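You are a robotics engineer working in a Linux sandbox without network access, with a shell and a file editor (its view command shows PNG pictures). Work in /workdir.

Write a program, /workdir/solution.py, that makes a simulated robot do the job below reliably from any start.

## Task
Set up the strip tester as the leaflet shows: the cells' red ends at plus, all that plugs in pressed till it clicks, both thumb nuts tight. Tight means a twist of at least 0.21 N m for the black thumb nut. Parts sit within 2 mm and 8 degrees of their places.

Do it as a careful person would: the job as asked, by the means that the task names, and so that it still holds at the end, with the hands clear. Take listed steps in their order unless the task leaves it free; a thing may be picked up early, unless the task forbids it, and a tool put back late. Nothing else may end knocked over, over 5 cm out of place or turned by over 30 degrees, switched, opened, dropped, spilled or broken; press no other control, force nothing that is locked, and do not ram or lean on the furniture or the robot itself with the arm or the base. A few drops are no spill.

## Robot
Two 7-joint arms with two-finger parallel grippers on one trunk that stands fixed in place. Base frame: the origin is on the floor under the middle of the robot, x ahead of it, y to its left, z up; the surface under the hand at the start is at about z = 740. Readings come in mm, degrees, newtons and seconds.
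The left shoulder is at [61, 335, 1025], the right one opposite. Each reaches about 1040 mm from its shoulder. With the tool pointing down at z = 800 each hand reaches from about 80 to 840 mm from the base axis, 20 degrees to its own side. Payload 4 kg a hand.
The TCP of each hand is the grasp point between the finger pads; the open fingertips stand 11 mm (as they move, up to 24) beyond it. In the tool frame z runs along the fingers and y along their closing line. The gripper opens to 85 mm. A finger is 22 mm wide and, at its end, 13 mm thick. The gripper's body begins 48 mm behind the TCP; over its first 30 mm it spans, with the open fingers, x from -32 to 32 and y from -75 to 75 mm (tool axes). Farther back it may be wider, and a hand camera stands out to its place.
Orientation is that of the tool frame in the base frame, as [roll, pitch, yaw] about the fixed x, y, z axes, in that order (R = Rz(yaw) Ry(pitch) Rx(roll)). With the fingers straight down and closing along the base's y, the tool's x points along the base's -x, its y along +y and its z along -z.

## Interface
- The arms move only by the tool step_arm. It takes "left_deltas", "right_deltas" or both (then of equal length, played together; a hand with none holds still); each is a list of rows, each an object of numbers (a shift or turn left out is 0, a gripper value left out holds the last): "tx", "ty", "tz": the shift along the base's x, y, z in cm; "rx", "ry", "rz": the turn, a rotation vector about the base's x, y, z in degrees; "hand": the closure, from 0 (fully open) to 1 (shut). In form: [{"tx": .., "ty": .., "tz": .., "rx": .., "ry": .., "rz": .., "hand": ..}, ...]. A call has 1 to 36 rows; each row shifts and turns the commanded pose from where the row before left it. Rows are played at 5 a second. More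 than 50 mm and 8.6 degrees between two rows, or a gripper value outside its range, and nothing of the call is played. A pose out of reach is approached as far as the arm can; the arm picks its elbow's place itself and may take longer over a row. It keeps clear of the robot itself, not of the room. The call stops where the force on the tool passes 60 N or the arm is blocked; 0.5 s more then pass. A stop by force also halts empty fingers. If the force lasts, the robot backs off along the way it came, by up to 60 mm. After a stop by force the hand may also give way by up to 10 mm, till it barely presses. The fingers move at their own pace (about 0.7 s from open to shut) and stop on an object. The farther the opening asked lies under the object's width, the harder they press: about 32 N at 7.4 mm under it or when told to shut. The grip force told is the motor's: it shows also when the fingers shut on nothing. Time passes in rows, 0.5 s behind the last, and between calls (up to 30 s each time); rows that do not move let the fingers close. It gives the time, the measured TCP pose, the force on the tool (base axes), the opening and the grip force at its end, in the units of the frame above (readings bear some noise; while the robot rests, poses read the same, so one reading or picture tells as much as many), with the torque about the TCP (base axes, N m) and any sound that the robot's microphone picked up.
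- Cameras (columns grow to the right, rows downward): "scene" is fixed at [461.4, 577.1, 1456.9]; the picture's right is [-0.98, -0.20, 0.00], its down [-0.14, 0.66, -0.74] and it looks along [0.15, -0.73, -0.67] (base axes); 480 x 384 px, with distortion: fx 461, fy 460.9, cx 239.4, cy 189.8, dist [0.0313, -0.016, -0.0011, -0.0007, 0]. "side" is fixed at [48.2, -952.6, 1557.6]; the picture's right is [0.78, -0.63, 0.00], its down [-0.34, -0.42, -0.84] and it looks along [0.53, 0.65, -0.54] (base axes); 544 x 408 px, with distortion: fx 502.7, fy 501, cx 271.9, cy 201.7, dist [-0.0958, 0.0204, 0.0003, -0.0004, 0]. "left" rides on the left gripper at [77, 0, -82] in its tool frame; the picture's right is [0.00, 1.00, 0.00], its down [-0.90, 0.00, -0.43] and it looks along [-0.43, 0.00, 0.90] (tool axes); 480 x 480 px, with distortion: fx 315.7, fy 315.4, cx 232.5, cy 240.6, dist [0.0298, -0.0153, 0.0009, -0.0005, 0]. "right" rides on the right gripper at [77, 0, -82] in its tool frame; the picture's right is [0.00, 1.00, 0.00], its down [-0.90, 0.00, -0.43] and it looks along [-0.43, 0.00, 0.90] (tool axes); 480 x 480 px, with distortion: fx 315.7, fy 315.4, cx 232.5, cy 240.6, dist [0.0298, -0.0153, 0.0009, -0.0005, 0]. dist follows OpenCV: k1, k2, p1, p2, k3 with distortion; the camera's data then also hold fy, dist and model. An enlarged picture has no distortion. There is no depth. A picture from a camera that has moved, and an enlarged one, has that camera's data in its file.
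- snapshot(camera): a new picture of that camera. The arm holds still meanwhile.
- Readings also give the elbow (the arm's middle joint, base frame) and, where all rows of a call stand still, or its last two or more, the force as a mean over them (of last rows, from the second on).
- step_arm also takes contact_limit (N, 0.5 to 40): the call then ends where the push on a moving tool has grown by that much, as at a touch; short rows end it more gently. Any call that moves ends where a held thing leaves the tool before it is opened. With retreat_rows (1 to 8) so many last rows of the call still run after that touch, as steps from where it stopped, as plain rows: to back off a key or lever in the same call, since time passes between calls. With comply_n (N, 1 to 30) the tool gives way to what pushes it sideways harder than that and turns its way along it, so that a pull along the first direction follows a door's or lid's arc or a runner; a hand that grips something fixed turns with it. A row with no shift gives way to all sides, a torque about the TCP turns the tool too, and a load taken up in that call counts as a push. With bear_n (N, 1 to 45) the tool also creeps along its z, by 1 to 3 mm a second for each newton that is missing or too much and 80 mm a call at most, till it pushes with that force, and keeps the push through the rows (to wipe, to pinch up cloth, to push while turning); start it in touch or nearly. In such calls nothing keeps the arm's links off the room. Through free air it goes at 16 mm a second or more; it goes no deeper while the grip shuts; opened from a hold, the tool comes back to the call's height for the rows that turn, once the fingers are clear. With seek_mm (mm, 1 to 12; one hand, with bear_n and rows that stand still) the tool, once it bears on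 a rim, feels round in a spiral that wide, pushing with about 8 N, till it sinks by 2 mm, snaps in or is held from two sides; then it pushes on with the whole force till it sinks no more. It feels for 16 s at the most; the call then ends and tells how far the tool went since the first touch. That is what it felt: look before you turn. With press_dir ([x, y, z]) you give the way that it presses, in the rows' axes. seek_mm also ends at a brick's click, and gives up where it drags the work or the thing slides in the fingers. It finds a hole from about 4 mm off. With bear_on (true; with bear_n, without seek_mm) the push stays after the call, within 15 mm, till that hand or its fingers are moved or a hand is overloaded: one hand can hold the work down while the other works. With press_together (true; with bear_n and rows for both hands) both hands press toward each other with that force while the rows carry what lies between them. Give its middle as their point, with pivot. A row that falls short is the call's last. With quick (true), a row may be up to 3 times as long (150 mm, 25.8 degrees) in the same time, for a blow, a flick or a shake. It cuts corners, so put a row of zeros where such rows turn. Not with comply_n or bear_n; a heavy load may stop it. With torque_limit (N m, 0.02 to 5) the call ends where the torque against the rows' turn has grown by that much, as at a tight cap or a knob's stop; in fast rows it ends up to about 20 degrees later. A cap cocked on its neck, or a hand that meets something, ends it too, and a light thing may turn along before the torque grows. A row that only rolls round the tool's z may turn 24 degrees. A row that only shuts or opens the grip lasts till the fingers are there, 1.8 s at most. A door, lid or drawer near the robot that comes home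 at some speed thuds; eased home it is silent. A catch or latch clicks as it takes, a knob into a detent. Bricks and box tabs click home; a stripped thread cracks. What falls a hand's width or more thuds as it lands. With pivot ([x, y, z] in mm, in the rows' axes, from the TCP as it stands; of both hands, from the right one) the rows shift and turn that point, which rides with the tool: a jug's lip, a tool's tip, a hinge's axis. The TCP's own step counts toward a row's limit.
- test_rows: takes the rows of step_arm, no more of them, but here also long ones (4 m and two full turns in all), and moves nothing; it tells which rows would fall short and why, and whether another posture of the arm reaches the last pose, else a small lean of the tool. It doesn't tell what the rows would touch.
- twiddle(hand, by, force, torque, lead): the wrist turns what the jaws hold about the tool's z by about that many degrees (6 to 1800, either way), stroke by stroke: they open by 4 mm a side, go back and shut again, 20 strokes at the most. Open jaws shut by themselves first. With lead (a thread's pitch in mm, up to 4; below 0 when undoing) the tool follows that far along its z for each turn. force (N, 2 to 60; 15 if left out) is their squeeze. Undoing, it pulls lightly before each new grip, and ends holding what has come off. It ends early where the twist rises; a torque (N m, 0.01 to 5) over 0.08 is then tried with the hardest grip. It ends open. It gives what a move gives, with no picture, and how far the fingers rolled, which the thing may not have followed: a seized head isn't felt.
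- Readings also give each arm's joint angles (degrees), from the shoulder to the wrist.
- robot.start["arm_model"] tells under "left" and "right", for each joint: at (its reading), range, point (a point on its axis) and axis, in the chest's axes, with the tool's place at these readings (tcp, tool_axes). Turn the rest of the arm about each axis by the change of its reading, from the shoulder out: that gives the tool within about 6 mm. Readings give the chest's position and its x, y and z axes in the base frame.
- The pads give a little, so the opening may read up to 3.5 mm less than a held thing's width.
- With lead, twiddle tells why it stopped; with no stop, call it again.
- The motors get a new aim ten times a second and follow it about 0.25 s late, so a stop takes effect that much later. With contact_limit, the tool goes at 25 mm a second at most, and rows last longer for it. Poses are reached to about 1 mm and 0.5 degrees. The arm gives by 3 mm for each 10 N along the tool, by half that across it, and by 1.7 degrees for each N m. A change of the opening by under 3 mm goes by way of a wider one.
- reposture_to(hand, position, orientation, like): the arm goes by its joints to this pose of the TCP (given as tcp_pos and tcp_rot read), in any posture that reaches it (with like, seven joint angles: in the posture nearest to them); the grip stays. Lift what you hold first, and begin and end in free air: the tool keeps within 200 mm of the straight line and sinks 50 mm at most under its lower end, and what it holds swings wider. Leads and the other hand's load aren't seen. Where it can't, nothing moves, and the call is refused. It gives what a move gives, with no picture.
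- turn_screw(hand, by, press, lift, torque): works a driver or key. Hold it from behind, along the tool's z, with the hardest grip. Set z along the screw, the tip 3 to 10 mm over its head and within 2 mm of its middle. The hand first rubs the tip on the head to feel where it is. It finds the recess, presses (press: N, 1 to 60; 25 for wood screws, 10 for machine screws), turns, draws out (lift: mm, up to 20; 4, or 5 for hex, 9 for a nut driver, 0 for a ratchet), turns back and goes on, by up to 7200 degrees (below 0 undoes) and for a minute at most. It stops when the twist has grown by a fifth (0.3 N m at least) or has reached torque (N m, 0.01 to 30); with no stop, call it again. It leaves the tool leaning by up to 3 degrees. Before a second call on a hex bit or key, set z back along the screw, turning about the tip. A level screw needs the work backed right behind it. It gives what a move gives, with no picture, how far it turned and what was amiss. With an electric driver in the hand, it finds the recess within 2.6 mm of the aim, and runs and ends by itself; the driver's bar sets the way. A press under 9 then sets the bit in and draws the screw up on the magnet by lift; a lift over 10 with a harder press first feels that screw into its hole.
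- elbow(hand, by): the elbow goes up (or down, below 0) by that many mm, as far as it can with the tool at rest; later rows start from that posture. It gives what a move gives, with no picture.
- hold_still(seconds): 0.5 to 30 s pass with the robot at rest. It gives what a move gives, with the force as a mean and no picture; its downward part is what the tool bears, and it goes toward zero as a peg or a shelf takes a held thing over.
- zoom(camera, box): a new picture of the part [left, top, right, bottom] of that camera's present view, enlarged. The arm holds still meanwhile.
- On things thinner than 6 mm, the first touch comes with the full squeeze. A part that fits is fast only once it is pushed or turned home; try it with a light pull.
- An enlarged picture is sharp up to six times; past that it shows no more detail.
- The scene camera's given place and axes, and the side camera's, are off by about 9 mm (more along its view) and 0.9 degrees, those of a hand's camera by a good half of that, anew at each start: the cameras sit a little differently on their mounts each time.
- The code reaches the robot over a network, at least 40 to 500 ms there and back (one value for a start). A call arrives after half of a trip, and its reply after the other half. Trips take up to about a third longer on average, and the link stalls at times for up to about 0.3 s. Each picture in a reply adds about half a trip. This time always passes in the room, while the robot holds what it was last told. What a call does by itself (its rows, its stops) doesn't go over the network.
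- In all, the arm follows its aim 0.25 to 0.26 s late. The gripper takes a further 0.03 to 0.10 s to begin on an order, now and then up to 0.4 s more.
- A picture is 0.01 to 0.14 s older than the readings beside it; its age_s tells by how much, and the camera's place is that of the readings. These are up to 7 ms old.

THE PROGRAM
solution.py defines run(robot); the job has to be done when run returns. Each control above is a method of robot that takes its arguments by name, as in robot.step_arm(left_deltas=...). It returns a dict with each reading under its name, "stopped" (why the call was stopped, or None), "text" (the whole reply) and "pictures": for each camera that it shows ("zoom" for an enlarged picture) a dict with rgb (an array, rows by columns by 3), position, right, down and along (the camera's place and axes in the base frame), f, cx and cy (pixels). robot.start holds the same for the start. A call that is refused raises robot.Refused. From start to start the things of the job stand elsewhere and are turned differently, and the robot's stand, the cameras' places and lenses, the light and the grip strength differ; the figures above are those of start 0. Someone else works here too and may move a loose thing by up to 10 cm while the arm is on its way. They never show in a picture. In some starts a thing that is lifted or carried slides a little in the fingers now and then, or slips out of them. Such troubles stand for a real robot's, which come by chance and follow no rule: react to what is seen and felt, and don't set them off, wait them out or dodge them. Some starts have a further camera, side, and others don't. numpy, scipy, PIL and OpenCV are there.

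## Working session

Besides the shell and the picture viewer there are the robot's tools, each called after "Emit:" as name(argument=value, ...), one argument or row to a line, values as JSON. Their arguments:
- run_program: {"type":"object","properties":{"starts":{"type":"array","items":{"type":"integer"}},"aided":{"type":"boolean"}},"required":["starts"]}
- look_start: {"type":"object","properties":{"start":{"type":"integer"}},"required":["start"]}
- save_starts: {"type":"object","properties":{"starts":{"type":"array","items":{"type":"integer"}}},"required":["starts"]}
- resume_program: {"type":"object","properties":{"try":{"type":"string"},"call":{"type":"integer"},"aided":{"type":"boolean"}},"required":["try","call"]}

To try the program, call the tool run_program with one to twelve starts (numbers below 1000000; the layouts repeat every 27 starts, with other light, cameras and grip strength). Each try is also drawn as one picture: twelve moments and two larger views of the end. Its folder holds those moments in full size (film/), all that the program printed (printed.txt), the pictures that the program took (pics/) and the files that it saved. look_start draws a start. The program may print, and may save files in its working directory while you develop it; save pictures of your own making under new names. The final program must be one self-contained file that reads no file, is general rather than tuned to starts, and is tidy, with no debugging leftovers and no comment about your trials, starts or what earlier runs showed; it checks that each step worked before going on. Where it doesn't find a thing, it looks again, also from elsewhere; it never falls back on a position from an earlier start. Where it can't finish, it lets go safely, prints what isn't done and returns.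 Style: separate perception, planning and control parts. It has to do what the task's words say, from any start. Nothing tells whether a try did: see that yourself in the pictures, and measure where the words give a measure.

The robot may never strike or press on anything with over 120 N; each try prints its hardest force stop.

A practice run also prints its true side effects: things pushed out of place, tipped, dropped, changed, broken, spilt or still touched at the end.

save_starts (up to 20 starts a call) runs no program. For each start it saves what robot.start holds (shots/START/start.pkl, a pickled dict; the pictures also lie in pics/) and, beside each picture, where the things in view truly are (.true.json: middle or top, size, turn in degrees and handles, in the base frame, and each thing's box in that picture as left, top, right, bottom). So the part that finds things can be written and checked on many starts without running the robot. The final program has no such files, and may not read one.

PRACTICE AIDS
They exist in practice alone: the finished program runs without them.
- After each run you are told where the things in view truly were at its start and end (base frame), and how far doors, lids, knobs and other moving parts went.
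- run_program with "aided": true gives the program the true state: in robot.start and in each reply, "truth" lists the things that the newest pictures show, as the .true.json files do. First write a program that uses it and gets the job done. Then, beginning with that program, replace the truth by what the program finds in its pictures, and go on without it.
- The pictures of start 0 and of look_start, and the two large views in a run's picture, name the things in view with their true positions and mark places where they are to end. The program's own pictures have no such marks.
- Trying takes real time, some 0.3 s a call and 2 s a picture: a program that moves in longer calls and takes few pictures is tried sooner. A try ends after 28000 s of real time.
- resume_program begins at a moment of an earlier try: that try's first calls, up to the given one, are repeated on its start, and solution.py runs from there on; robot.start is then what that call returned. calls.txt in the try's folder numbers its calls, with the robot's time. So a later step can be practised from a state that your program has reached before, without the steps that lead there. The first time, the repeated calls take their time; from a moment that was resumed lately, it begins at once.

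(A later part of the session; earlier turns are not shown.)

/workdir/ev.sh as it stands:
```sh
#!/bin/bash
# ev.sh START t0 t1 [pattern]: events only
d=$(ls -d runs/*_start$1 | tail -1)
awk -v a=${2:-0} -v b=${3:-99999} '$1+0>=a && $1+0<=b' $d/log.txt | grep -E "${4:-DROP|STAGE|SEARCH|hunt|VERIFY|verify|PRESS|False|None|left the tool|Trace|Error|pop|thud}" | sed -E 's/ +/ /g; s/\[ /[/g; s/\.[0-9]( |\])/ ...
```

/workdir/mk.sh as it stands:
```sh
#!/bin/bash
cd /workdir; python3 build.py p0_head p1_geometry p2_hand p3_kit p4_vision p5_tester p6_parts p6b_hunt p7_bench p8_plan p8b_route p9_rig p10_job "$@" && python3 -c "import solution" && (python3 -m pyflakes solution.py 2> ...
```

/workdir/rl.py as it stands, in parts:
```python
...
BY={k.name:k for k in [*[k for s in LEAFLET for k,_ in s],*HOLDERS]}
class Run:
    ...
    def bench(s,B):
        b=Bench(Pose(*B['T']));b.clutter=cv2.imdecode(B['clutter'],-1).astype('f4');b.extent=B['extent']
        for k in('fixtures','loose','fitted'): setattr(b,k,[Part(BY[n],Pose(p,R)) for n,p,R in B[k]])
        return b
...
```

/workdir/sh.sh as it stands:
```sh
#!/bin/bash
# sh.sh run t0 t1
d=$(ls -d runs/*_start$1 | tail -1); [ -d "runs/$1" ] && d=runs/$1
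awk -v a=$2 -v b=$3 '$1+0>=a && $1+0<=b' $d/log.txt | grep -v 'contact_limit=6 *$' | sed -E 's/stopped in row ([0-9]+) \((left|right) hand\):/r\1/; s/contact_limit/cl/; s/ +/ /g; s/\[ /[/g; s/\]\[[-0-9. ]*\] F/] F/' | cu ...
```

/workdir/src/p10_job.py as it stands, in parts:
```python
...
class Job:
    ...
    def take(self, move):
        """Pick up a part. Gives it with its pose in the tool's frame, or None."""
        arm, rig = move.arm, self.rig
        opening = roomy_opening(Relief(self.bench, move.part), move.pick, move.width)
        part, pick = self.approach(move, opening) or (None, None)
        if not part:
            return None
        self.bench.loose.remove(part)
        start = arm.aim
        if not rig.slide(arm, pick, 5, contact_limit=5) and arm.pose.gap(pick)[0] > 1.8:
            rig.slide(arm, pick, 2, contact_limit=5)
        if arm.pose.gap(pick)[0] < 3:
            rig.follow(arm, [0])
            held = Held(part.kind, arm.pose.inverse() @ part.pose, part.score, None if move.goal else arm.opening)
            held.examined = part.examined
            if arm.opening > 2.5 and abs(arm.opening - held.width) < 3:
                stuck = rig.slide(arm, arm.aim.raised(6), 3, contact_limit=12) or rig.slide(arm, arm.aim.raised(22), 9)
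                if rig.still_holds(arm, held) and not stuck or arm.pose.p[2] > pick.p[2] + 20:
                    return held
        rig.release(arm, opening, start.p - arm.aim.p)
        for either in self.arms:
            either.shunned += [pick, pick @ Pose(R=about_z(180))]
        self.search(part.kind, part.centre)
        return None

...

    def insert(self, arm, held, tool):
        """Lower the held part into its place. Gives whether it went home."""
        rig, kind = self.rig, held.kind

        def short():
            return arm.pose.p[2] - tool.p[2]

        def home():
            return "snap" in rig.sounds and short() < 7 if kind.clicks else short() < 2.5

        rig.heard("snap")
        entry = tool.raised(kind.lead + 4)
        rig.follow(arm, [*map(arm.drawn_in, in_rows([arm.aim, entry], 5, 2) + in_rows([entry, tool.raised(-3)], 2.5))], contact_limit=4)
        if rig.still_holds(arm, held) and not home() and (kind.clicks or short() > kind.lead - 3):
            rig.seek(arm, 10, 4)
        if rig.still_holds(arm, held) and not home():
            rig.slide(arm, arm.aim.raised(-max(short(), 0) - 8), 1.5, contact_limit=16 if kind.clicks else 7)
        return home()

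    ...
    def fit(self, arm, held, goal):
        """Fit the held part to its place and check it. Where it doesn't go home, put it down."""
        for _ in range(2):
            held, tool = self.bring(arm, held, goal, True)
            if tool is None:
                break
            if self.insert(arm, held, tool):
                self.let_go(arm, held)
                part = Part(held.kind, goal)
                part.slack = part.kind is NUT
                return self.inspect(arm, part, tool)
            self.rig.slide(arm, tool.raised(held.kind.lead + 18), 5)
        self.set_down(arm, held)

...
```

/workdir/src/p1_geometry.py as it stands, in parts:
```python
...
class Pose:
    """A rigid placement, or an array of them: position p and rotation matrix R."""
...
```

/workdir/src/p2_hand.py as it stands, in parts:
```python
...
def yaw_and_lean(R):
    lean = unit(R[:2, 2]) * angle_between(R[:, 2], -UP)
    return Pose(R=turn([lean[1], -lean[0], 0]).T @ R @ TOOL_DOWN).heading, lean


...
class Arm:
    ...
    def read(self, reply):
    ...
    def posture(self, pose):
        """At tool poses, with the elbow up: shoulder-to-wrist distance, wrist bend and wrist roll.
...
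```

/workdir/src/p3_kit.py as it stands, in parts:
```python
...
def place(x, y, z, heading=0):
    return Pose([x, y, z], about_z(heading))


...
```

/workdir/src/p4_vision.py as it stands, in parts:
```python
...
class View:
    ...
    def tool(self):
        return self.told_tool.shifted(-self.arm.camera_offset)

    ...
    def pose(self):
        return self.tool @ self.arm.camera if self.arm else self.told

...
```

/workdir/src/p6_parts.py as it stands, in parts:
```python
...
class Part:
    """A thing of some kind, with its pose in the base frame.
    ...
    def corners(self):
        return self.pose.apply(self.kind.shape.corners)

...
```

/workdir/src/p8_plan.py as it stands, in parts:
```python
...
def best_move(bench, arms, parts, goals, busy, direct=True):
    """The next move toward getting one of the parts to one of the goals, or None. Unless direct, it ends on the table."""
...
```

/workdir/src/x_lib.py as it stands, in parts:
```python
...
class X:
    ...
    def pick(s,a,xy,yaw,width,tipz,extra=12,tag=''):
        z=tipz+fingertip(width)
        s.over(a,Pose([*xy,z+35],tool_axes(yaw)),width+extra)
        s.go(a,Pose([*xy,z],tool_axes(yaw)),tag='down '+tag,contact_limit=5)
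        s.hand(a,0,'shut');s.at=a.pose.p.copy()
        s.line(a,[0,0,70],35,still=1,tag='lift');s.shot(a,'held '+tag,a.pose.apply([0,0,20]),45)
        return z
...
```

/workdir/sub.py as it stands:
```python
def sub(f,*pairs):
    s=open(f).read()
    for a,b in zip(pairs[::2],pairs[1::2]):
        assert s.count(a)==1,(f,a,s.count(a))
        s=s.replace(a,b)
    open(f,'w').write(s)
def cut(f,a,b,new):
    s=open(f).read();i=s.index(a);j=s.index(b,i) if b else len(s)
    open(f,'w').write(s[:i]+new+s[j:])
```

```bash
cd /workdir && ./sh.sh 135 385 460 200 | head -50
```

```text
 387.9 . travel L 19 [723.8 238.5 835.6] y156 l[46 -20] e [0.7 0.8 0.5] 0.3 F [0.6 -0.5 0.3] T [2 4 0] w67.0/0 sw43 -32,60,-50,106,-30,-22,75 
 387.9 ~ sight end stop v38 s1.00 c1.00 [-0.0 0.2 -0.0][-0.0 -0.0 -0.1]
 389.8 . travel L 4 [766.0 219.4 801.2] y156 l[46 -20] e [0.8 -0.0 0.4] 0.1 F [0.1 -0.1 0.0] T [0 2 2] w67.0/0 sw43 -26,65,-47,97,-31,-20,76 
 391.6 . slide L 6 [765.5 219.7 772.3] y156 l[46 -20] e [0.3 0.3 0.8] 0.2 F [-0.9 -0.7 0.1] T [2 -4 -4] w67.0/0 sw45 cl=5 
 393.3 . take L 1 [765.3 219.7 772.2] y156 l[46 -20] e [0.0 0.2 0.4] 0.1 F [-0.3 -0.1 0.0] T [-4 1 -2] w48.1/32 sw45 
 394.5 . slide L 3 [765.2 219.7 777.7] y156 l[46 -20] e [-0.1 0.1 -0.3] 0.1 F [-0.1 -0.5 -0.4] T [-2 1 -1] w48.1/32 sw45 cl=12 
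 395.7 . slide L 3 [764.7 220.4 799.9] y156 l[46 -20] e [-0.6 0.8 0.0] 0.1 F [0.0 0.5 -0.6] T [-1 1 1] w48.1/32 sw44 
 395.7 take -> <end stop [-3.1 0.3 21.5] t130 h-180 s1.00>
 395.7 FIT L <end stop [-3.1 0.3 21.5] t130 h-180 s1.00> [809.2 -20.6 774.0]
 401.8 . travel L 25 [805.4 -6.3 846.7] y93 l[7 -50] e [-0.4 -0.3 0.6] 0.1 F [-0.3 0.2 -0.3] T [-2 -1 2] w48.1/32 sw25 4,80,-22,24,-30,67,91 
 401.8 ~ inhand end stop v39 s0.96 [-2.1 -0.0 3.1][0.0 4.4 -0.0]
 404.3 . travel L 2 [805.3 -6.1 851.2] y93 l[8 -46] e [0.2 0.2 0.4] 0.3 F [-0.1 -0.3 -0.2] T [3 -2 0] w48.1/32 sw23 6,78,-19,24,-28,66,88 
 404.3 ~ inhand end stop v40 s0.93 [0.1 -0.0 -0.1][0.0 0.1 -0.0]
 404.3 INSERT L <end stop [-5.1 -0.0 24.5] t134 h180 s0.93> [805.1 -6.4 810.4]
 407.1 . insert L 13 [805.4 -6.4 820.2] y93 l[8 -46] e [0.3 -0.0 12.8] 0.3 F [-0.8 0.6 0.6] T [-3 -2 1] w48.1/32 sw21 cl=4 STOP:r10 TOUCH
 414.7 . seek L 3 [805.9 -6.8 813.1] y89 l[4 -47] e [0.5 -0.4 -7.1] 3.9 F [1.1 -0.7 1.4] T [2 2 -2] w48.1/31 sw31 bear_n=10 seek_mm=4 STOP:r3 it sank and bears again, or is held from two sides; the co
 415.9 . slide L 8 [805.5 -6.6 813.4] y89 l[5 -48] e [5.7 -0.8 11.0] 0.8 F [0.9 -1.6 -0.2] T [-3 -1 5] w48.1/32 sw24 cl=7 STOP:r3 TOUCH
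 415.9 insert -> False
 417.5 . slide L 5 [805.0 -6.7 836.0] y93 l[7 -46] e [-0.1 -0.3 -1.4] 0.2 F [-0.2 -0.1 -0.9] T [0 1 3] w48.1/32 sw23 
 418.8 . travel L 2 [804.9 -6.7 851.0] y93 l[7 -46] e [-0.2 -0.3 0.3] 0.2 F [0.0 -0.8 -0.3] T [0 1 1] w48.1/32 sw23 6,78,-20,23,-27,67,88 
 418.8 ~ inhand end stop v41 s0.92 [-0.1 -0.0 0.2][-0.0 -0.2 -0.0]
 418.8 INSERT L <end stop [-5.2 -0.0 24.7] t134 h180 s0.92> [805.0 -6.2 810.6]
 422.2 . insert L 13 [805.7 -6.1 820.2] y93 l[7 -46] e [0.7 0.1 12.6] 0.2 F [-0.2 -0.7 -0.4] T [-2 1 -4] w48.1/31 sw21 cl=4 STOP:r11 TOUCH
 435.7 . seek L 3 [803.9 -4.4 819.0] y92 l[9 -49] e [-1.8 1.7 -1.2] 4.0 F [-0.3 0.5 1.2] T [-2 -1 -2] w48.1/32 sw26 bear_n=10 seek_mm=4 STOP:r3 it sank and bears again, or is held from two sides; the 
 437.5 . slide L 11 [803.7 -4.6 818.8] y92 l[10 -50] e [-0.2 -0.2 16.2] 0.4 F [-1.4 -0.4 1.2] T [-3 -1 -1] w48.1/32 sw25 cl=7 STOP:r6 TOUCH
 437.5 insert -> False
 438.9 . slide L 4 [805.3 -6.5 837.0] y93 l[7 -46] e [0.3 -0.3 -0.6] 0.4 F [0.1 0.3 -0.5] T [0 2 1] w48.1/32 sw21 
 438.9 SET_DOWN L <end stop [-5.2 -0.0 24.7] t134 h180 s0.92>
 443.3 . travel L 16 [727.4 188.3 808.1] y93 l[7 -46] e [0.3 0.2 -0.6] 0.3 F [0.0 -0.6 -1.3] T [0 0 -2] w48.1/32 sw23 -18,68,-25,60,-28,57,111 
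 446.8 . slide L 17 [728.4 188.1 779.3] y93 l[7 -46] e [1.3 0.0 12.6] 0.4 F [0.0 0.1 0.6] T [6 1 0] w48.1/32 sw25 cl=3 STOP:r14 TOUCH
 448.7 . release L 5 [727.1 188.0 800.6] y93 l[7 -46] e [0.4 0.0 -0.5] 0.1 F [0.4 0.4 0.0] T [2 -3 2] w66.3/0 sw25 
 448.7 EXAMINE <end stop [731.2 174.1 758.5] t4 h95 s1.00> 35
 451.7 . travel L 9 [691.7 150.6 963.0] y100 l[11 6] e [-2.1 -0.9 0.8] 0.4 F [-0.1 -0.2 -1.0] T [-1 -3 2] w85.1/0 sw4 23,46,8,54,3,72,61 
 453.6 . travel L 4 [657.5 216.5 948.0] y100 l[21 -12] e [-0.4 1.0 -1.1] 0.4 F [-0.8 -0.5 0.0] T [0 2 0] w85.1/0 sw3 3,31,-5,88,-10,39,80 
 456.5 . travel L 9 [671.1 279.7 928.3] y140 l[18 -31] e [0.5 0.1 0.7] 0.2 F [0.1 -0.1 0.0] T [4 2 0] w85.1/0 sw8 -18,40,-10,83,-36,50,73 
 458.6 . travel L 5 [710.0 211.5 963.2] y140 l[6 -10] e [-0.3 0.5 0.7] 0.3 F [-0.1 -1.1 0.5] T [3 -3 -2] w85.1/0 sw3 8,47,6,51,-14,75,38 
 458.6 hunt#0 v42+4 r35 13s <end stop [729.2 174.4 756.0] t0 h94 s0.98>
 458.6 examine -> True
 458.6 plan#10 6.5s
 458.6 TAKE <move 15.6 L <end stop [729.2 174.4 756.0] t0 h94 s0.98> pick [729.2 174.4 767.3] y-86 l[0 0] w48 to [560.0 -71.0 740.0] STAGE>
```

```bash
cd /workdir && export OMP_NUM_THREADS=1 OPENBLAS_NUM_THREADS=1 && ./ev.sh 136 480 760 "TAKE|FIT|SET" 190; python3 - <<'E'
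exec(open('sub.py').read())
sub('src/p10_job.py','''    def insert(self, arm, held, tool):
        """Lower the held part into its place. Gives whether it went home."""
        rig, kind = self.rig, held.kind

        def short():
            return arm.pose.p[2] - tool.p[2]
''','''    def insert(self, arm, held, tool, goal):
        """Lower the held part to the tool pose that puts it at a goal. Gives whether it went home."""
        rig, kind = self.rig, held.kind
        tipped = Part(kind, goal).corners[:, 2].min() - Part(kind, tool @ held.pose).corners[:, 2].min()

        def short():
            return arm.pose.p[2] - tool.p[2] - np.clip(tipped, 0, 2)
''','self.insert(arm, held, tool):','self.insert(arm, held, tool, goal):')
E
./mk.sh x_debug; cat > t_one.py <<'E'
exec(open('rl.py').read())
r=Run(sys.argv[1])
for n in map(int,sys.argv[2:]):
    p=r.L['plans'][n];b=r.bench(p['bench']);k=BY[p['kind']];A=list(r.arms.values())
    m=best_move(b,A,[q for q in b.loose if q.kind is k],[Pose(*g) for g in p['goals']],None)
    print(n,k.name,m and (round(m.cost,1),m.arm.name,m.pick.p.round(),yaw_and_lean(m.pick.R),m.width,m.goal and m.goal.p.round(),m.fitting,np.round(m.arm.posture(m.pick))))
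E
grep -n "plan#" runs/019_start136/log.txt | tail -3
```

```text
 494 TAKE <move 1 L <nut [803 -112 747] t0 h2 s0.76> pick [798 -110 770] y152 l[26 -14] w28 to [759 213 830] fit>
 514 FIT L <nut [-6 -0 22] t150 h-180 s1.00> [759 213 830]
 704 TAKE <move 68 R <nut [912 -181 747] t0 h0 s0.64> pick [900 -178 770] y-15 l[39 -10] w28 to [759 5 830] fit>
 740 FIT R <nut [5 -0 26] t140 h0 s0.96> [759 5 830]
238: 451.9 plan#11 2.2s
258: 494.6 plan#12 3.6s
342: 704.7 plan#13 13.0s
```

Emit:
run_program(
  starts=[162,173,180,183,186,188],
)

```text
start 162: the program ran to its end; ended at 1452 s after 501 calls; force stops 0; side effects: none; picture: runs/020_start162/film.png
truly, at the start (base frame, mm): white end stop middle [778.0, 214.0, 756.0], turned 156.0 degrees; spacer sleeve middle [532.0, -312.0, 756.0], turned -16.0 degrees; white end stop middle [782.0, 99.0, 756.0], turned 6.0 degrees; spacer sleeve middle [761.0, -411.0, 756.0], turned -145.0 degrees; sample strip middle [580.0, -132.0, 750.0], turned -176.0 degrees; clear press plate middle [635.0, 50.0, 756.0], turned -90.0 degrees; brown probe block middle [571.0, 97.0, 752.0], turned 136.0 degrees; brown probe block middle [529.0, 0.0, 752.0], turned 50.0 degrees; brown probe block middle [548.0, 46.0, 752.0], turned -94.0 degrees; brown probe block middle [722.0, 116.0, 752.0], turned -39.0 degrees; brown probe block middle [699.0, 205.0, 752.0], turned -53.0 degrees; brown probe block middle [562.0, -81.0, 752.0], turned 69.0 degrees; black thumb nut middle [743.0, -295.0, 747.0], turned -114.0 degrees; black thumb nut middle [664.0, -395.0, 747.0], turned 160.0 degrees; teal round cell middle [532.0, -233.0, 747.0], turned -21.0 degrees; teal round cell middle [660.0, -255.0, 749.0],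 turned -39.0 degrees
truly, at the end (base frame, mm): white end stop middle [809.0, -159.0, 790.0], turned -92.0 degrees; spacer sleeve middle [809.0, 14.0, 790.0], turned 6.0 degrees; white end stop middle [808.0, -21.0, 790.0], turned 89.0 degrees; spacer sleeve middle [809.0, -194.0, 790.0], turned -134.0 degrees; sample strip middle [810.0, -91.0, 805.0], turned -93.0 degrees; clear press plate middle [633.0, 49.0, 756.0], turned 90.0 degrees; brown probe block middle [809.0, -121.0, 788.0], turned 88.0 degrees; brown probe block middle [809.0, -100.0, 788.0], turned 88.0 degrees; brown probe block middle [809.0, -58.0, 788.0], turned -92.0 degrees; brown probe block middle [809.0, -142.0, 788.0], turned -92.0 degrees; brown probe block middle [809.0, -37.0, 788.0], turned -91.0 degrees; brown probe block middle [809.0, -80.0, 788.0], turned -90.0 degrees; black thumb nut middle [743.0, -295.0, 747.0], turned -114.0 degrees; black thumb nut middle [664.0, -395.0, 747.0], turned 160.0 degrees; teal round cell middle [532.0, -233.0, 747.0], turned -21.0 degrees; teal round cell middle [660.0, -255.0, 749.0], turned -39.0 degrees
Stopped: no way to fit the next press plate was found. Not done: press plate (not fitted), thumb nut (not fitted), thumb nut (not fitted), cell (not fitted), cell (not fitted), fuse (not fitted), relay (not fitted), green lamp (not fitted), red lamp (not fitted).
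fitted 11 t 1452.3 drops 0

start 173: the program ran to its end; ended at 1221 s after 470 calls; force stops 0; side effects: none; picture: runs/020_start173/film.png
truly, at the start (base frame, mm): white end stop middle [712.0, 131.0, 756.0], turned -176.0 degrees; spacer sleeve middle [485.0, -198.0, 756.0], turned -76.0 degrees; white end stop middle [945.0, 147.0, 756.0], turned -44.0 degrees; spacer sleeve middle [797.0, -286.0, 756.0], turned 57.0 degrees; sample strip middle [564.0, -131.0, 753.0], turned -5.0 degrees; clear press plate middle [585.0, 61.0, 756.0], turned -91.0 degrees; brown probe block middle [492.0, 135.0, 752.0], turned 122.0 degrees; brown probe block middle [499.0, -54.0, 752.0], turned -59.0 degrees; brown probe block middle [635.0, 11.0, 752.0], turned -179.0 degrees; brown probe block middle [523.0, 33.0, 752.0], turned 8.0 degrees; brown probe block middle [631.0, -188.0, 752.0], turned -71.0 degrees; brown probe block middle [462.0, -103.0, 752.0], turned 143.0 degrees; black thumb nut middle [751.0, -331.0, 747.0], turned 85.0 degrees; black thumb nut middle [692.0, -288.0, 747.0], turned 100.0 degrees; teal round cell middle [491.0, -317.0, 747.0], turned -123.0 degrees; teal round cell middle [600.0, -305.0, 751.0], turned -90.0 degrees
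truly, at the end (base frame, mm): white end stop middle [759.0, -160.0, 790.0], turned -90.0 degrees; spacer sleeve middle [759.0, 14.0, 790.0], turned -13.0 degrees; white end stop middle [759.0, -21.0, 790.0], turned 90.0 degrees; spacer sleeve middle [759.0, -194.0, 790.0], turned 89.0 degrees; sample strip middle [759.0, -91.0, 803.0], turned -90.0 degrees; clear press plate middle [759.0, -91.0, 811.0], turned -90.0 degrees; brown probe block middle [759.0, -59.0, 788.0], turned 90.0 degrees; brown probe block middle [759.0, -38.0, 788.0], turned -90.0 degrees; brown probe block middle [759.0, -122.0, 788.0], turned -90.0 degrees; brown probe block middle [759.0, -101.0, 788.0], turned 90.0 degrees; brown probe block middle [759.0, -143.0, 788.0], turned -90.0 degrees; brown probe block middle [759.0, -80.0, 788.0], turned 90.0 degrees; black thumb nut middle [759.0, 14.0, 822.0], turned 107.0 degrees; black thumb nut middle [759.0, -194.0, 822.0], turned 59.0 degrees; teal round cell middle [681.0, -52.0, 785.0], turned -90.0 degrees; teal round cell middle [681.0, 14.0, 785.0], turned -89.0 degrees
fitted 20 t 1221.1 drops 0

start 180: the program ran to its end; ended at 1375 s after 449 calls; force stops 0; side effects: none; picture: runs/020_start180/film.png
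truly, at the start (base frame, mm): white end stop middle [645.0, 361.0, 756.0], turned -21.0 degrees; spacer sleeve middle [671.0, -155.0, 756.0], turned 179.0 degrees; white end stop middle [688.0, 281.0, 756.0], turned -134.0 degrees; spacer sleeve middle [534.0, 141.0, 756.0], turned 67.0 degrees; sample strip middle [514.0, 15.0, 745.0], turned -88.0 degrees; clear press plate middle [485.0, 250.0, 756.0], turned -90.0 degrees; brown probe block middle [365.0, 226.0, 752.0], turned -105.0 degrees; brown probe block middle [589.0, 345.0, 752.0], turned -102.0 degrees; brown probe block middle [409.0, 270.0, 752.0], turned 106.0 degrees; brown probe block middle [689.0, 423.0, 752.0], turned 133.0 degrees; brown probe block middle [588.0, 457.0, 752.0], turned -101.0 degrees; brown probe block middle [481.0, 400.0, 752.0], turned -66.0 degrees; black thumb nut middle [660.0, -105.0, 747.0], turned -158.0 degrees; black thumb nut middle [752.0, -184.0, 747.0], turned -96.0 degrees; teal round cell middle [381.0, -80.0, 747.0], turned 131.0 degrees; teal round cell middle [501.0, -198.0, 747.0], turned 166.0 degrees
truly, at the end (base frame, mm): white end stop middle [659.0, 41.0, 790.0], turned -90.0 degrees; spacer sleeve middle [660.0, 6.0, 790.0], turned 157.0 degrees; white end stop middle [659.0, 179.0, 790.0], turned 90.0 degrees; spacer sleeve middle [659.0, 214.0, 790.0], turned -3.0 degrees; sample strip middle [658.0, 111.0, 803.0], turned -90.0 degrees; clear press plate middle [658.0, 109.0, 811.0], turned -90.0 degrees; brown probe block middle [659.0, 141.0, 788.0], turned -91.0 degrees; brown probe block middle [659.0, 162.0, 788.0], turned -90.0 degrees; brown probe block middle [659.0, 120.0, 788.0], turned 90.0 degrees; brown probe block middle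 [659.0, 99.0, 788.0], turned 90.0 degrees; brown probe block middle [659.0, 57.0, 788.0], turned -90.0 degrees; brown probe block middle [659.0, 78.0, 788.0], turned -90.0 degrees; black thumb nut middle [659.0, 214.0, 822.0], turned -149.0 degrees; black thumb nut middle [659.0, 6.0, 822.0], turned -87.0 degrees; teal round cell middle [581.0, 214.0, 784.0], turned -90.0 degrees; teal round cell middle [581.0, 148.0, 786.0], turned -90.0 degrees
fitted 20 t 1374.0 drops 0

start 183: the program ran to its end; ended at 1019 s after 433 calls; force stops 0; side effects: none; picture: runs/020_start183/film.png
truly, at the start (base frame, mm): white end stop middle [759.0, 266.0, 756.0], turned -16.0 degrees; spacer sleeve middle [859.0, -230.0, 756.0], turned -88.0 degrees; white end stop middle [696.0, 212.0, 756.0], turned 108.0 degrees; spacer sleeve middle [532.0, -62.0, 756.0], turned -69.0 degrees; sample strip middle [585.0, -65.0, 755.0], turned -90.0 degrees; clear press plate middle [598.0, 136.0, 756.0], turned -85.0 degrees; brown probe block middle [469.0, -67.0, 752.0], turned -151.0 degrees; brown probe block middle [478.0, 76.0, 752.0], turned -89.0 degrees; brown probe block middle [699.0, 350.0, 752.0], turned -64.0 degrees; brown probe block middle [490.0, 249.0, 752.0], turned -83.0 degrees; brown probe block middle [533.0, 298.0, 752.0], turned 180.0 degrees; brown probe block middle [531.0, 78.0, 752.0], turned -110.0 degrees; black thumb nut middle [756.0, -189.0, 747.0], turned 82.0 degrees; black thumb nut middle [816.0, -230.0, 747.0], turned -63.0 degrees; teal round cell middle [519.0, -130.0, 747.0], turned 30.0 degrees; teal round cell middle [600.0, -205.0, 751.0], turned -90.0 degrees
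truly, at the end (base frame, mm): white end stop middle [759.0, -59.0, 790.0], turned -89.0 degrees; spacer sleeve middle [759.0, -94.0, 790.0], turned -14.0 degrees; white end stop middle [758.0, 79.0, 790.0], turned 90.0 degrees; spacer sleeve middle [759.0, 114.0, 790.0], turned -64.0 degrees; sample strip middle [759.0, 9.0, 803.0], turned -90.0 degrees; clear press plate middle [760.0, 11.0, 811.0], turned -90.0 degrees; brown probe block middle [759.0, -1.0, 788.0], turned 90.0 degrees; brown probe block middle [759.0, -43.0, 788.0], turned -90.0 degrees; brown probe block middle [759.0, 20.0, 788.0], turned -89.0 degrees; brown probe block middle [759.0, -22.0, 788.0], turned -89.0 degrees; brown probe block middle [759.0, 62.0, 788.0], turned -90.0 degrees; brown probe block middle [759.0, 41.0, 788.0], turned 90.0 degrees; black thumb nut middle [759.0, -94.0, 822.0], turned 13.0 degrees; black thumb nut middle [759.0, 114.0, 822.0], turned -55.0 degrees; teal round cell middle [681.0, 48.0, 785.0], turned -90.0 degrees; teal round cell middle [681.0, 114.0, 784.0], turned -90.0 degrees
fitted 20 t 1019.1 drops 0

start 186: the program ran to its end; ended at 1132 s after 468 calls; force stops 0; side effects: none; picture: runs/020_start186/film.png
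truly, at the start (base frame, mm): white end stop middle [537.0, 270.0, 756.0], turned -134.0 degrees; spacer sleeve middle [768.0, -177.0, 756.0], turned -69.0 degrees; white end stop middle [510.0, 368.0, 756.0], turned -20.0 degrees; spacer sleeve middle [369.0, 47.0, 756.0], turned 136.0 degrees; sample strip middle [435.0, -15.0, 755.0], turned -90.0 degrees; clear press plate middle [435.0, 200.0, 756.0], turned -90.0 degrees; brown probe block middle [333.0, 255.0, 752.0], turned 157.0 degrees; brown probe block middle [565.0, 373.0, 752.0], turned 104.0 degrees; brown probe block middle [352.0, 348.0, 752.0], turned -6.0 degrees; brown probe block middle [602.0, 244.0, 752.0], turned 21.0 degrees; brown probe block middle [328.0, 200.0, 752.0], turned 85.0 degrees; brown probe block middle [326.0, -178.0, 752.0], turned -15.0 degrees; black thumb nut middle [674.0, -140.0, 747.0], turned 135.0 degrees; black thumb nut middle [758.0, -233.0, 747.0], turned -28.0 degrees; teal round cell middle [451.0, -112.0, 747.0], turned -177.0 degrees; teal round cell middle [553.0, -166.0, 747.0], turned -116.0 degrees
truly, at the end (base frame, mm): white end stop middle [610.0, 129.0, 790.0], turned 93.0 degrees; spacer sleeve middle [609.0, -45.0, 790.0], turned -9.0 degrees; white end stop middle [610.0, -9.0, 790.0], turned -93.0 degrees; spacer sleeve middle [609.0, 163.0, 790.0], turned 150.0 degrees; sample strip middle [611.0, 60.0, 803.0], turned -90.0 degrees; clear press plate middle [609.0, 60.0, 811.0], turned -90.0 degrees; brown probe block middle [609.0, 113.0, 787.0], turned -89.0 degrees; brown probe block middle [609.0, 7.0, 788.0], turned 90.0 degrees; brown probe block middle [609.0, 49.0, 788.0], turned 90.0 degrees; brown probe block middle [609.0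, 28.0, 788.0], turned 90.0 degrees; brown probe block middle [609.0, 70.0, 788.0], turned -90.0 degrees; brown probe block middle [609.0, 91.0, 788.0], turned 90.0 degrees; black thumb nut middle [609.0, -44.0, 822.0], turned 138.0 degrees; black thumb nut middle [609.0, 164.0, 822.0], turned 114.0 degrees; teal round cell middle [531.0, 98.0, 785.0], turned -90.0 degrees; teal round cell middle [531.0, 164.0, 785.0], turned -90.0 degrees
fitted 20 t 1132.5 drops 0

start 188: the program ran to its end; ended at 1071 s after 394 calls; force stops 0; side effects: none; picture: runs/020_start188/film.png
truly, at the start (base frame, mm): white end stop middle [749.0, 351.0, 756.0], turned 75.0 degrees; spacer sleeve middle [781.0, -87.0, 756.0], turned -107.0 degrees; white end stop middle [750.0, 260.0, 756.0], turned 113.0 degrees; spacer sleeve middle [834.0, -217.0, 756.0], turned -160.0 degrees; sample strip middle [535.0, -15.0, 755.0], turned -90.0 degrees; clear press plate middle [535.0, 200.0, 756.0], turned -90.0 degrees; brown probe block middle [632.0, 427.0, 752.0], turned -5.0 degrees; brown probe block middle [473.0, 274.0, 752.0], turned -88.0 degrees; brown probe block middle [614.0, 332.0, 752.0], turned 46.0 degrees; brown probe block middle [439.0, 24.0, 752.0], turned 102.0 degrees; brown probe block middle [474.0, -220.0, 752.0], turned -23.0 degrees; brown probe block middle [776.0, -155.0, 752.0], turned -18.0 degrees; black thumb nut middle [720.0, -115.0, 747.0], turned 107.0 degrees; black thumb nut middle [691.0, -244.0, 747.0], turned 44.0 degrees; teal round cell middle [522.0, -161.0, 751.0], turned -7.0 degrees; teal round cell middle [609.0, -234.0, 747.0], turned 62.0 degrees
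truly, at the end (base frame, mm): white end stop middle [709.0, -10.0, 790.0], turned -90.0 degrees; spacer sleeve middle [709.0, -44.0, 790.0], turned -28.0 degrees; white end stop middle [709.0, 129.0, 790.0], turned 91.0 degrees; spacer sleeve middle [709.0, 163.0, 790.0], turned -84.0 degrees; sample strip middle [710.0, 61.0, 803.0], turned -90.0 degrees; clear press plate middle [709.0, 61.0, 811.0], turned -90.0 degrees; brown probe block middle [709.0, 28.0, 788.0], turned -90.0 degrees; brown probe block middle [709.0, 70.0, 788.0], turned -90.0 degrees; brown probe block middle [709.0, 49.0, 788.0], turned -90.0 degrees; brown probe block middle [709.0, 7.0, 788.0], turned 90.0 degrees; brown probe block middle [709.0, 91.0, 788.0], turned -90.0 degrees; brown probe block middle [709.0, 112.0, 788.0], turned -91.0 degrees; black thumb nut middle [709.0, 164.0, 822.0], turned 70.0 degrees; black thumb nut middle [709.0, -44.0, 822.0], turned 26.0 degrees; teal round cell middle [631.0, 164.0, 785.0], turned -90.0 degrees; teal round cell middle [631.0, 98.0, 784.0], turned -90.0 degrees
fitted 20 t 1070.9 drops 0
```

```bash
cd /workdir && ./ev.sh 162 0 9999 "TAKE|insert ->|SET_DOWN|SEARCH|PARK|REPOS|Trace|Error|left the tool|pop|thud|verify" 170 | head -90
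```

```text
 56 TAKE <move 5 L <block [699 205 752] t0 h40 s0.67> pick [688 196 777] y40 l[23 19] w18 to [809 -37 775] fit>
 104 insert -> True
 108 TAKE <move 16 R <block [571 96 752] t0 h46 s0.63> pick [581 85 775] y-44 l[-29 28] w30 to [809 -58 775] fit>
 108 PARK L
 134 SEARCH block [571 96 752]
 171 TAKE <move 15 R <block [548 45 752] t0 h-4 s0.75> pick [547 30 775] y-94 l[2 40] w30 to [809 -58 775] fit>
 216 insert -> True
 220 TAKE <move 16 R <block [561 -81 752] t0 h160 s0.81> pick [566 -67 776] y70 l[-12 -36] w30 to [809 -79 775] fit>
 272 insert -> False
 288 insert -> True
 292 TAKE <move 17 R <block [528 -0 752] t0 h140 s0.77> pick [528 -0 767] y-130 l[0 0] w30 to [555 -35 740] STAGE>
 312 SET_DOWN R <block [0 -0 14] t180 h-90 s1.00> [555 -35 740]
 319 TAKE <move 12 R <block [555 -34 752] t0 h-150 s1.00> pick [562 -46 775] y-60 l[-20 35] w30 to [808 -100 775] fit>
 353 insert -> True
 357 TAKE <move 20 R <block [577 169 752] t0 h-128 s0.98> pick [575 167 770] y-128 l[6 8] w18 to [555 -35 740] STAGE>
 376 SET_DOWN R <block [0 -0 18] t170 h-180 s0.96> [555 -35 740]
 384 TAKE <move 15 R <block [554 -35 752] t0 h-150 s1.00> pick [561 -46 776] y120 l[-15 26] w30 to [808 -121 775] fit>
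 417 insert -> True
 421 TAKE <move 20 L <block [721 115 752] t0 h51 s0.70> pick [721 115 771] y51 l[0 0] w18 to [555 -35 740] STAGE>
 421 PARK R
 445 SET_DOWN L <block [0 -0 19] t180 h-180 s0.97> [555 -35 740]
 454 TAKE <move 15 R <block [555 -34 752] t0 h30 s1.00> pick [561 -45 776] y-60 l[-10 17] w30 to [808 -142 775] fit>
 454 PARK L
 501 insert -> False
 515 insert -> True
 519 TAKE <move 16 L <stop [778 213 756] t0 h156 s0.73> pick [771 210 772] y66 l[8 18] w19 to [560 -70 740] STAGE>
 519 PARK R
 543 SET_DOWN L <stop [-0 -4 17] t160 h90 s0.94> [560 -70 740]
 553 TAKE <move 11 R <stop [560 -69 756] t0 h90 s1.00> pick [560 -63 773] y-90 l[0 -30] w48 to [808 -160 774] fit>
 553 PARK L
 593 insert -> True
 597 TAKE <move 19 L <stop [781 98 756] t0 h6 s0.85> pick [778 98 776] y-174 l[10 1] w48 to [560 -70 740] STAGE>
 597 PARK R
 622 SET_DOWN L <stop [-1 0 20] t170 h-0 s0.99> [560 -70 740]
 632 TAKE <move 13 R <stop [560 -70 756] t0 h-60 s1.00> pick [553 -57 771] y120 l[25 -43] w48 to [809 -20 774] fit>
 632 PARK L
 677 . seek R 3 [806 -36 807] y-90 l[3 51] e [1 -2 -9] 3 F [1 0 1] T [2 2 -3] w48.1/31 sw70 bear_n=10 seek_mm=4 STOP:stopped in row 3 (right hand): it sank and bears agai
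 677 insert -> True
 699 TAKE <move 18 R <strip [579 -132 749] t6 h-176 s0.76> pick [577 -132 770] y-176 l[6 0] w34 to [634 -165 752] STAGE>
 722 SET_DOWN R <strip [0 -1 21] t180 h-180 s0.90> [634 -165 752]
 748 TAKE <move 13 R <strip [633 -165 755] t2 h-90 s0.76> pick [634 -182 775] y-91 l[-2 40] w34 to [809 -90 800] fit>
 796 insert -> True
 800 TAKE <move 1 R <sleeve [760 -411 756] t0 h5 s0.81> pick [751 -421 770] y-130 l[13 15] w17 to [808 -194 790] fit>
 831 insert -> True
 836 TAKE <move 3 L <sleeve [531 -312 756] t0 h-6 s0.83> pick [533 -297 774] y84 l[-4 -40] w17 to [809 13 790] fit>
 836 PARK R
 868 insert -> True
 872 TAKE <move 13 R <plate [634 49 755] t1 h90 s0.81> pick [635 34 772] y-91 l[-1 40] w48 to [809 -90 807] fit>
 872 PARK L
 920 insert -> False
 935 insert -> False
 937 SET_DOWN R <plate [1 -0 23] t139 h0 s0.94>
 958 TAKE <move 17 R <plate [570 -36 744] t0 h87 s0.98> pick [569 -51 763] y-93 l[0 0] w48 to [633 49 751] STAGE>
 995 SET_DOWN R <plate [14 0 19] t180 h0 s1.00> [633 49 751]
1014 TAKE <move 12 R <plate [631 49 755] t2 h90 s0.79> pick [632 38 769] y-91 l[-2 40] w48 to [809 -90 807] fit>
1078 insert -> False
1099 insert -> False
1101 SET_DOWN R <plate [1 -0 19] t139 h-0 s0.97>
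1104 . travel R 16 [630 -50 864] y-90 l[4 42] e [61 -1 66] 1 F [-0 -0 -0] T [0 2 7] w10.0/2 sw35 -14,57,-42,81,-10,38,89 STOP:stopped in row 12 (right hand): the held thi
1107 SEARCH plate [632 -32 877]
1159 TAKE <move 17 R <plate [758 -103 803] t14 h119 s0.81> pick [747 -90 817] y119 l[14 0] w48 to [633 49 751] STAGE>
1197 SET_DOWN R <plate [14 0 15] t180 h-180 s0.87> [633 49 751]
1256 ~ verify stop v108 s0.97 c1.00 [-0 0 -0][0 -0 -1]
1256 verify -> True
1267 ~ verify stop v112 s0.99 c1.00 [-1 -1 -0][-0 -0 -1]
1267 verify -> True
1279 ~ verify strip v116 s0.57 c0.75 [-0 -0 0][-0 1 0]
1279 verify -> True
1279 TAKE <move 15 R <plate [632 48 755] t3 h90 s0.78> pick [633 80 770] y-91 l[-3 40] w48 to [809 -90 807] fit>
1320 insert -> False
1328 insert -> False
1329 SET_DOWN R <plate [-33 -0 -9] t139 h-0 s0.96>
1359 TAKE <move 18 R <plate [569 -37 743] t1 h-94 s0.95> pick [568 -52 764] y-94 l[1 0] w48 to [633 49 751] STAGE>
1399 SET_DOWN R <plate [16 -0 21] t180 h-180 s0.98> [633 49 751]
1419 PARK R
```

View /workdir/runs/020_start180/film.png

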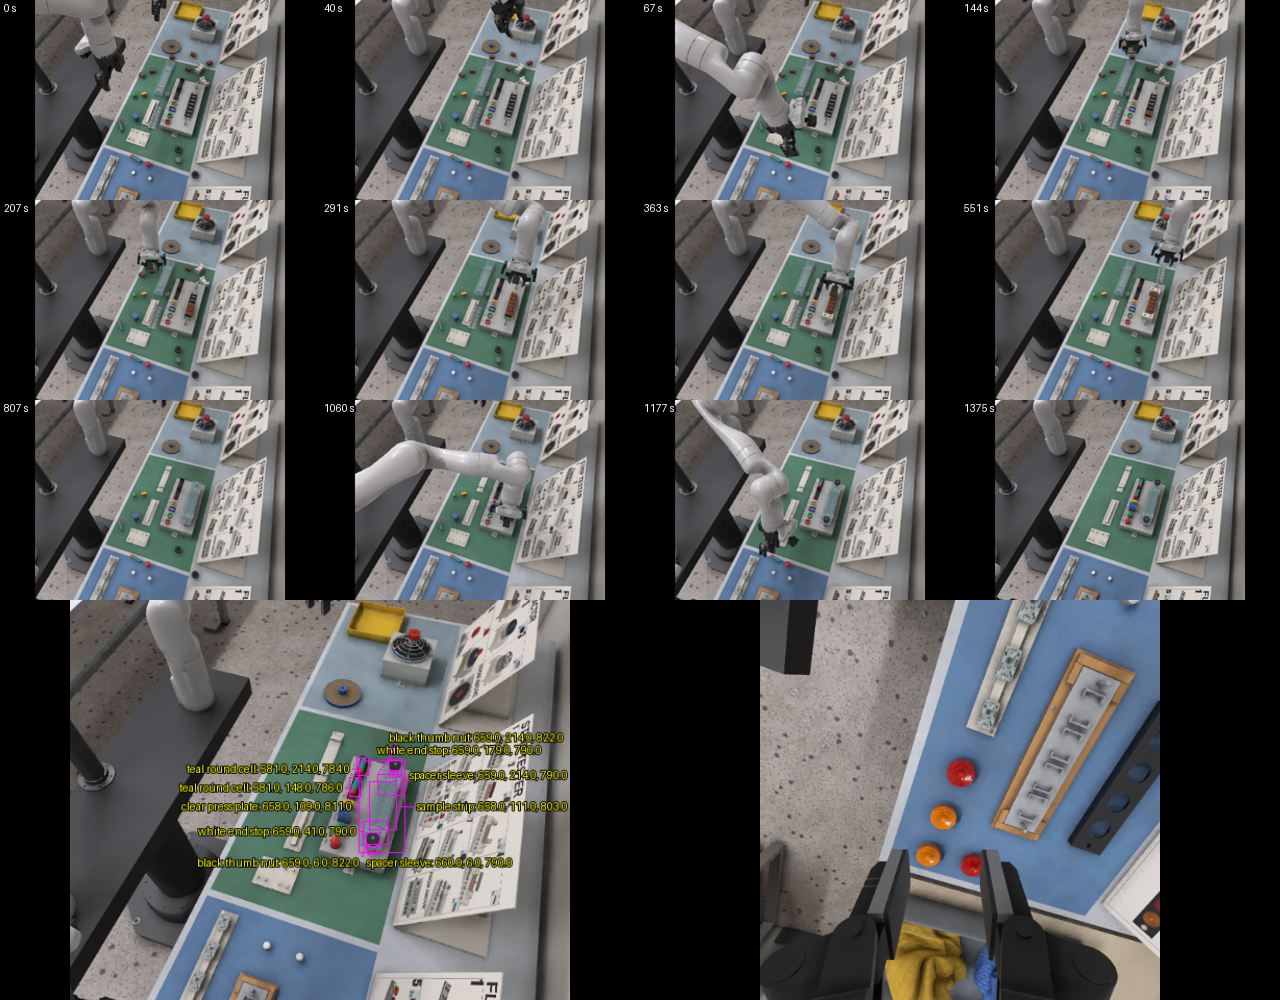

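```bash
cd /workdir && for s in 180 173 183 186 188; do echo == $s; d=$(ls -d runs/*_start$s | tail -1); awk '/INSERT . <cell/{p=1} p{print} /sight cell/{p=0}' $d/log.txt | sed -E 's/stopped in row ([0-9]+) \((left|right) hand\):/r\1/; s/contact_limit/cl/; s/ +/ /g; s/\[ /[/g; s/(it sank|it snap|the thing)[^H]*/\1 /' | grep -v travel| cut -c1-170; done
```

```text
== 180
1154.8 INSERT L <cell [1.0 0.1 24.9] t178 h180 s0.97> [580.9 214.8 808.9] [581.0 215.0 784.0]
1159.9 . insert L 11 [581.5 214.6 812.3] y-90 l[0 -2] e [0.6 -0.2 6.4] 0.4 F [0.9 -0.6 -1.0] T [-1 -2 4] w14.2/35 sw33 cl=4 STOP:r10 TOUCH
1162.9 . seek L 3 [581.3 214.4 808.2] y-90 l[0 -2] e [-0.2 -0.2 -4.1] 0.2 F [-0.9 0.2 -0.7] T [6 0 0] w14.2/34 sw34 bear_n=10 seek_mm=4 STOP:r3 it sank HEARD:snap
1162.9 insert -> True
1165.0 . release L 4 [582.8 215.5 824.9] y-90 l[0 -2] e [1.6 1.1 1.7] 0.1 F [0.7 0.4 0.5] T [2 1 4] w31.5/0 sw33 
1167.5 ~ sight cell v87 s0.71 c0.58 [0.4 -0.2 -0.0][0.0 -0.0 -0.3]
1192.6 INSERT L <cell [-0.8 0.1 21.9] t180 h180 s0.99> [580.9 149.9 805.9] [581.0 149.0 784.0]
1196.3 . insert L 12 [581.6 150.8 812.2] y-90 l[0 0] e [0.7 0.9 9.3] 0.2 F [0.2 0.5 0.2] T [0 1 0] w13.9/34 sw35 cl=4 STOP:r10 TOUCH
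1204.3 . seek L 3 [581.6 151.0 808.0] y-91 l[0 -1] e [0.0 0.2 -4.2] 0.8 F [0.2 -1.2 -0.4] T [9 -1 -4] w13.9/35 sw34 bear_n=10 seek_mm=4 STOP:r3 it sank HEARD:snap
1204.3 insert -> True
1206.7 . release L 4 [581.7 151.3 823.3] y-91 l[0 -1] e [-0.0 0.3 0.3] 0.0 F [0.3 0.0 0.2] T [2 0 -2] w31.9/0 sw34 
1209.1 ~ sight cell v90 s0.82 c0.95 [0.4 -0.8 0.0][-0.0 -0.0 -0.5]
== 173
1042.0 INSERT R <cell [0.6 0.2 23.4] t175 h-0 s1.00> [681.2 -52.6 807.3] [681.0 -51.0 784.0]
1045.5 . insert R 12 [681.5 -53.5 812.8] y90 l[0 5] e [0.3 -0.9 8.5] 0.1 F [0.7 -0.3 -0.1] T [0 -1 4] w14.1/25 sw23 cl=4 STOP:r10 TOUCH
1048.2 . seek R 3 [681.1 -53.4 809.2] y90 l[0 5] e [-0.4 0.1 -3.6] 0.2 F [0.5 0.8 0.6] T [-1 1 2] w14.1/25 sw23 bear_n=10 seek_mm=4 STOP:r3 it sank HEARD:snap
1048.2 insert -> True
1050.4 . release R 4 [681.0 -53.4 824.5] y90 l[0 5] e [-0.0 -0.0 0.3] 0.1 F [-1.0 0.4 -0.7] T [2 -4 0] w31.4/0 sw23 
1052.7 ~ sight cell v74 s1.00 c1.00 [0.1 -0.1 0.0][0.0 0.0 0.0]
1070.4 INSERT R <cell [-0.1 0.2 22.0] t168 h-0 s0.99> [681.2 10.2 805.4] [681.0 15.0 784.0]
1074.0 . insert R 12 [681.6 9.8 811.0] y90 l[0 12] e [0.4 -0.4 8.6] 0.2 F [0.1 -0.2 0.1] T [0 3 -2] w14.5/24 sw18 cl=4 STOP:r11 TOUCH
1076.8 . seek R 3 [681.2 9.5 806.0] y90 l[0 12] e [-0.4 -0.3 -5.0] 0.8 F [-0.8 -0.1 -0.5] T [-2 0 -2] w14.5/25 sw17 bear_n=10 seek_mm=4 STOP:r3 it sank HEARD:snap
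1076.8 insert -> True
1079.0 . release R 4 [681.2 9.9 823.2] y90 l[0 12] e [0.1 0.4 0.8] 0.1 F [0.2 0.3 -0.3] T [2 1 -1] w23.3/0 sw18 
1081.4 ~ sight cell v77 s1.00 c1.00 [-0.1 -0.5 0.0][0.0 0.0 0.5]
== 183
 836.2 INSERT L <cell [0.4 -0.1 21.1] t176 h-0 s1.00> [681.5 48.6 805.1] [681.7 49.6 784.0]
 839.7 . insert L 12 [681.8 46.9 811.0] y90 l[0 3] e [0.3 -1.7 8.9] 0.5 F [-1.3 -0.9 0.1] T [-6 3 -4] w14.6/32 sw2 cl=4 STOP:r10 TOUCH
 842.7 . seek L 3 [681.0 47.1 807.2] y90 l[0 4] e [-0.8 0.2 -3.8] 0.6 F [-0.4 -0.8 -0.3] T [-2 2 1] w14.6/32 sw1 bear_n=10 seek_mm=4 STOP:r3 it sank HEARD:snap
 842.7 insert -> True
 844.6 . release L 4 [680.5 46.8 822.7] y90 l[0 4] e [-0.4 -0.3 0.5] 0.0 F [0.4 -0.1 -1.4] T [1 0 3] w32.2/0 sw2 
 846.7 ~ sight cell v70 s0.91 c1.00 [0.1 -0.4 0.0][0.0 -0.0 0.0]
 883.9 INSERT L <cell [-0.8 0.0 24.6] t171 h0 s0.87> [681.7 118.8 808.4] [681.6 115.6 784.0]
 887.3 . insert L 11 [681.2 118.7 811.1] y90 l[0 -10] e [-0.5 -0.1 5.7] 0.3 F [0.3 -0.7 0.0] T [0 0 1] w14.4/32 sw8 cl=4 STOP:r11 TOUCH
 890.4 . seek L 3 [681.0 118.7 806.0] y90 l[0 -10] e [-0.2 0.0 -5.1] 0.3 F [0.3 -0.6 -0.6] T [-5 2 6] w14.4/32 sw8 bear_n=10 seek_mm=4 STOP:r3 it sank HEARD:snap
 890.4 insert -> True
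 892.1 . release L 4 [681.6 119.1 821.5] y90 l[0 -10] e [0.7 0.4 0.5] 0.1 F [-0.2 -0.2 0.1] T [1 -2 3] w23.4/0 sw8 
 894.0 ~ sight cell v78 s0.77 c0.90 [-0.1 -0.4 0.0][-0.0 0.0 0.3]
== 186
 962.1 INSERT L <cell [0.1 -0.1 22.1] t176 h180 s0.99> [531.3 167.1 806.0] [531.2 165.7 784.0]
 964.8 . insert L 12 [531.3 165.7 812.3] y-90 l[0 -4] e [0.0 -1.4 9.3] 0.6 F [0.3 -2.5 -0.6] T [-10 -1 0] w13.9/36 sw33 cl=4 STOP:r10 TOUCH
 967.4 . seek L 3 [531.2 165.5 807.1] y-90 l[0 -4] e [-0.1 -0.2 -5.2] 0.6 F [0.5 -2.4 -0.4] T [5 1 -1] w13.9/36 sw32 bear_n=10 seek_mm=4 STOP:r3 it sank HEARD:snap
 967.4 insert -> True
 969.2 . release L 4 [531.6 164.3 822.2] y-90 l[0 -4] e [0.4 -1.2 0.1] 0.1 F [0.0 -0.5 0.4] T [0 2 -1] w31.9/0 sw33 
 971.1 ~ sight cell v93 s0.95 c0.96 [0.1 -1.3 0.0][-0.0 -0.0 0.4]
 988.4 INSERT L <cell [-1.2 -0.0 25.4] t179 h-180 s1.00> [531.2 101.4 809.3] [531.2 99.7 784.0]
 991.4 . insert L 11 [531.6 99.4 813.9] y-90 l[0 -2] e [0.4 -2.0 7.6] 0.4 F [-0.9 -2.1 -0.5] T [-7 -3 0] w13.6/36 sw35 cl=4 STOP:r9 TOUCH
 994.6 . seek L 3 [531.0 99.3 808.5] y-90 l[0 -1] e [-0.6 -0.1 -5.4] 0.3 F [-0.2 -1.3 -0.3] T [6 -1 -7] w13.6/36 sw35 bear_n=10 seek_mm=4 STOP:r3 it sank HEARD:snap
 994.6 insert -> True
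 996.3 . release L 4 [530.8 99.6 824.4] y-90 l[0 -1] e [-0.2 0.3 0.9] 0.0 F [-0.2 -0.6 -0.3] T [1 1 -3] w31.7/0 sw34 
 998.2 ~ sight cell v96 s0.76 c0.83 [-0.1 -0.3 0.0][-0.0 -0.0 -0.4]
== 188
 862.5 INSERT R <cell [-0.3 -0.0 22.4] t10 h-0 s0.78> [631.0 95.3 806.0] [631.0 99.5 784.0]
 866.4 . insert R 12 [631.3 94.0 811.7] y90 l[0 10] e [0.3 -1.3 8.7] 0.4 F [-0.2 -2.3 0.7] T [-3 -1 -4] w14.2/28 sw22 cl=4 STOP:r10 TOUCH
 869.4 . seek R 3 [631.0 93.6 805.7] y90 l[0 10] e [-0.3 -0.4 -6.0] 0.8 F [0.4 -1.4 0.8] T [-2 -1 -3] w14.2/28 sw23 bear_n=10 seek_mm=4 STOP:r3 it sank HEARD:snap
 869.4 insert -> True
 871.4 . release R 4 [630.4 93.9 820.8] y90 l[1 10] e [-0.5 0.3 0.1] 0.1 F [-0.9 -0.5 -1.0] T [5 -1 1] w32.0/0 sw23 
 873.6 ~ sight cell v69 s1.00 c1.00 [0.1 -0.2 -0.0][-0.0 -0.0 0.2]
 905.0 INSERT L <cell [0.3 0.1 22.5] t5 h0 s1.00> [631.2 164.0 806.4] [631.1 165.5 784.0]
 908.5 . insert L 12 [631.0 162.9 812.1] y90 l[0 4] e [-0.2 -1.1 8.7] 0.2 F [1.8 -3.0 -1.0] T [-7 0 1] w13.4/28 sw4 cl=4 STOP:r11 TOUCH
 916.0 . seek L 3 [630.9 162.9 809.4] y90 l[0 4] e [0.2 -0.4 -3.0] 0.8 F [0.5 -1.0 0.5] T [-12 0 1] w13.4/28 sw3 bear_n=10 seek_mm=4 STOP:r3 it sank HEARD:snap
 916.0 insert -> True
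 918.0 . release L 4 [630.6 163.2 824.6] y90 l[0 4] e [-0.3 0.3 -0.4] 0.0 F [-0.1 0.3 1.2] T [-1 1 -1] w22.9/0 sw3 
 920.5 ~ sight cell v73 s0.96 c1.00 [-0.0 0.0 0.0][0.0 -0.0 -0.5]
```

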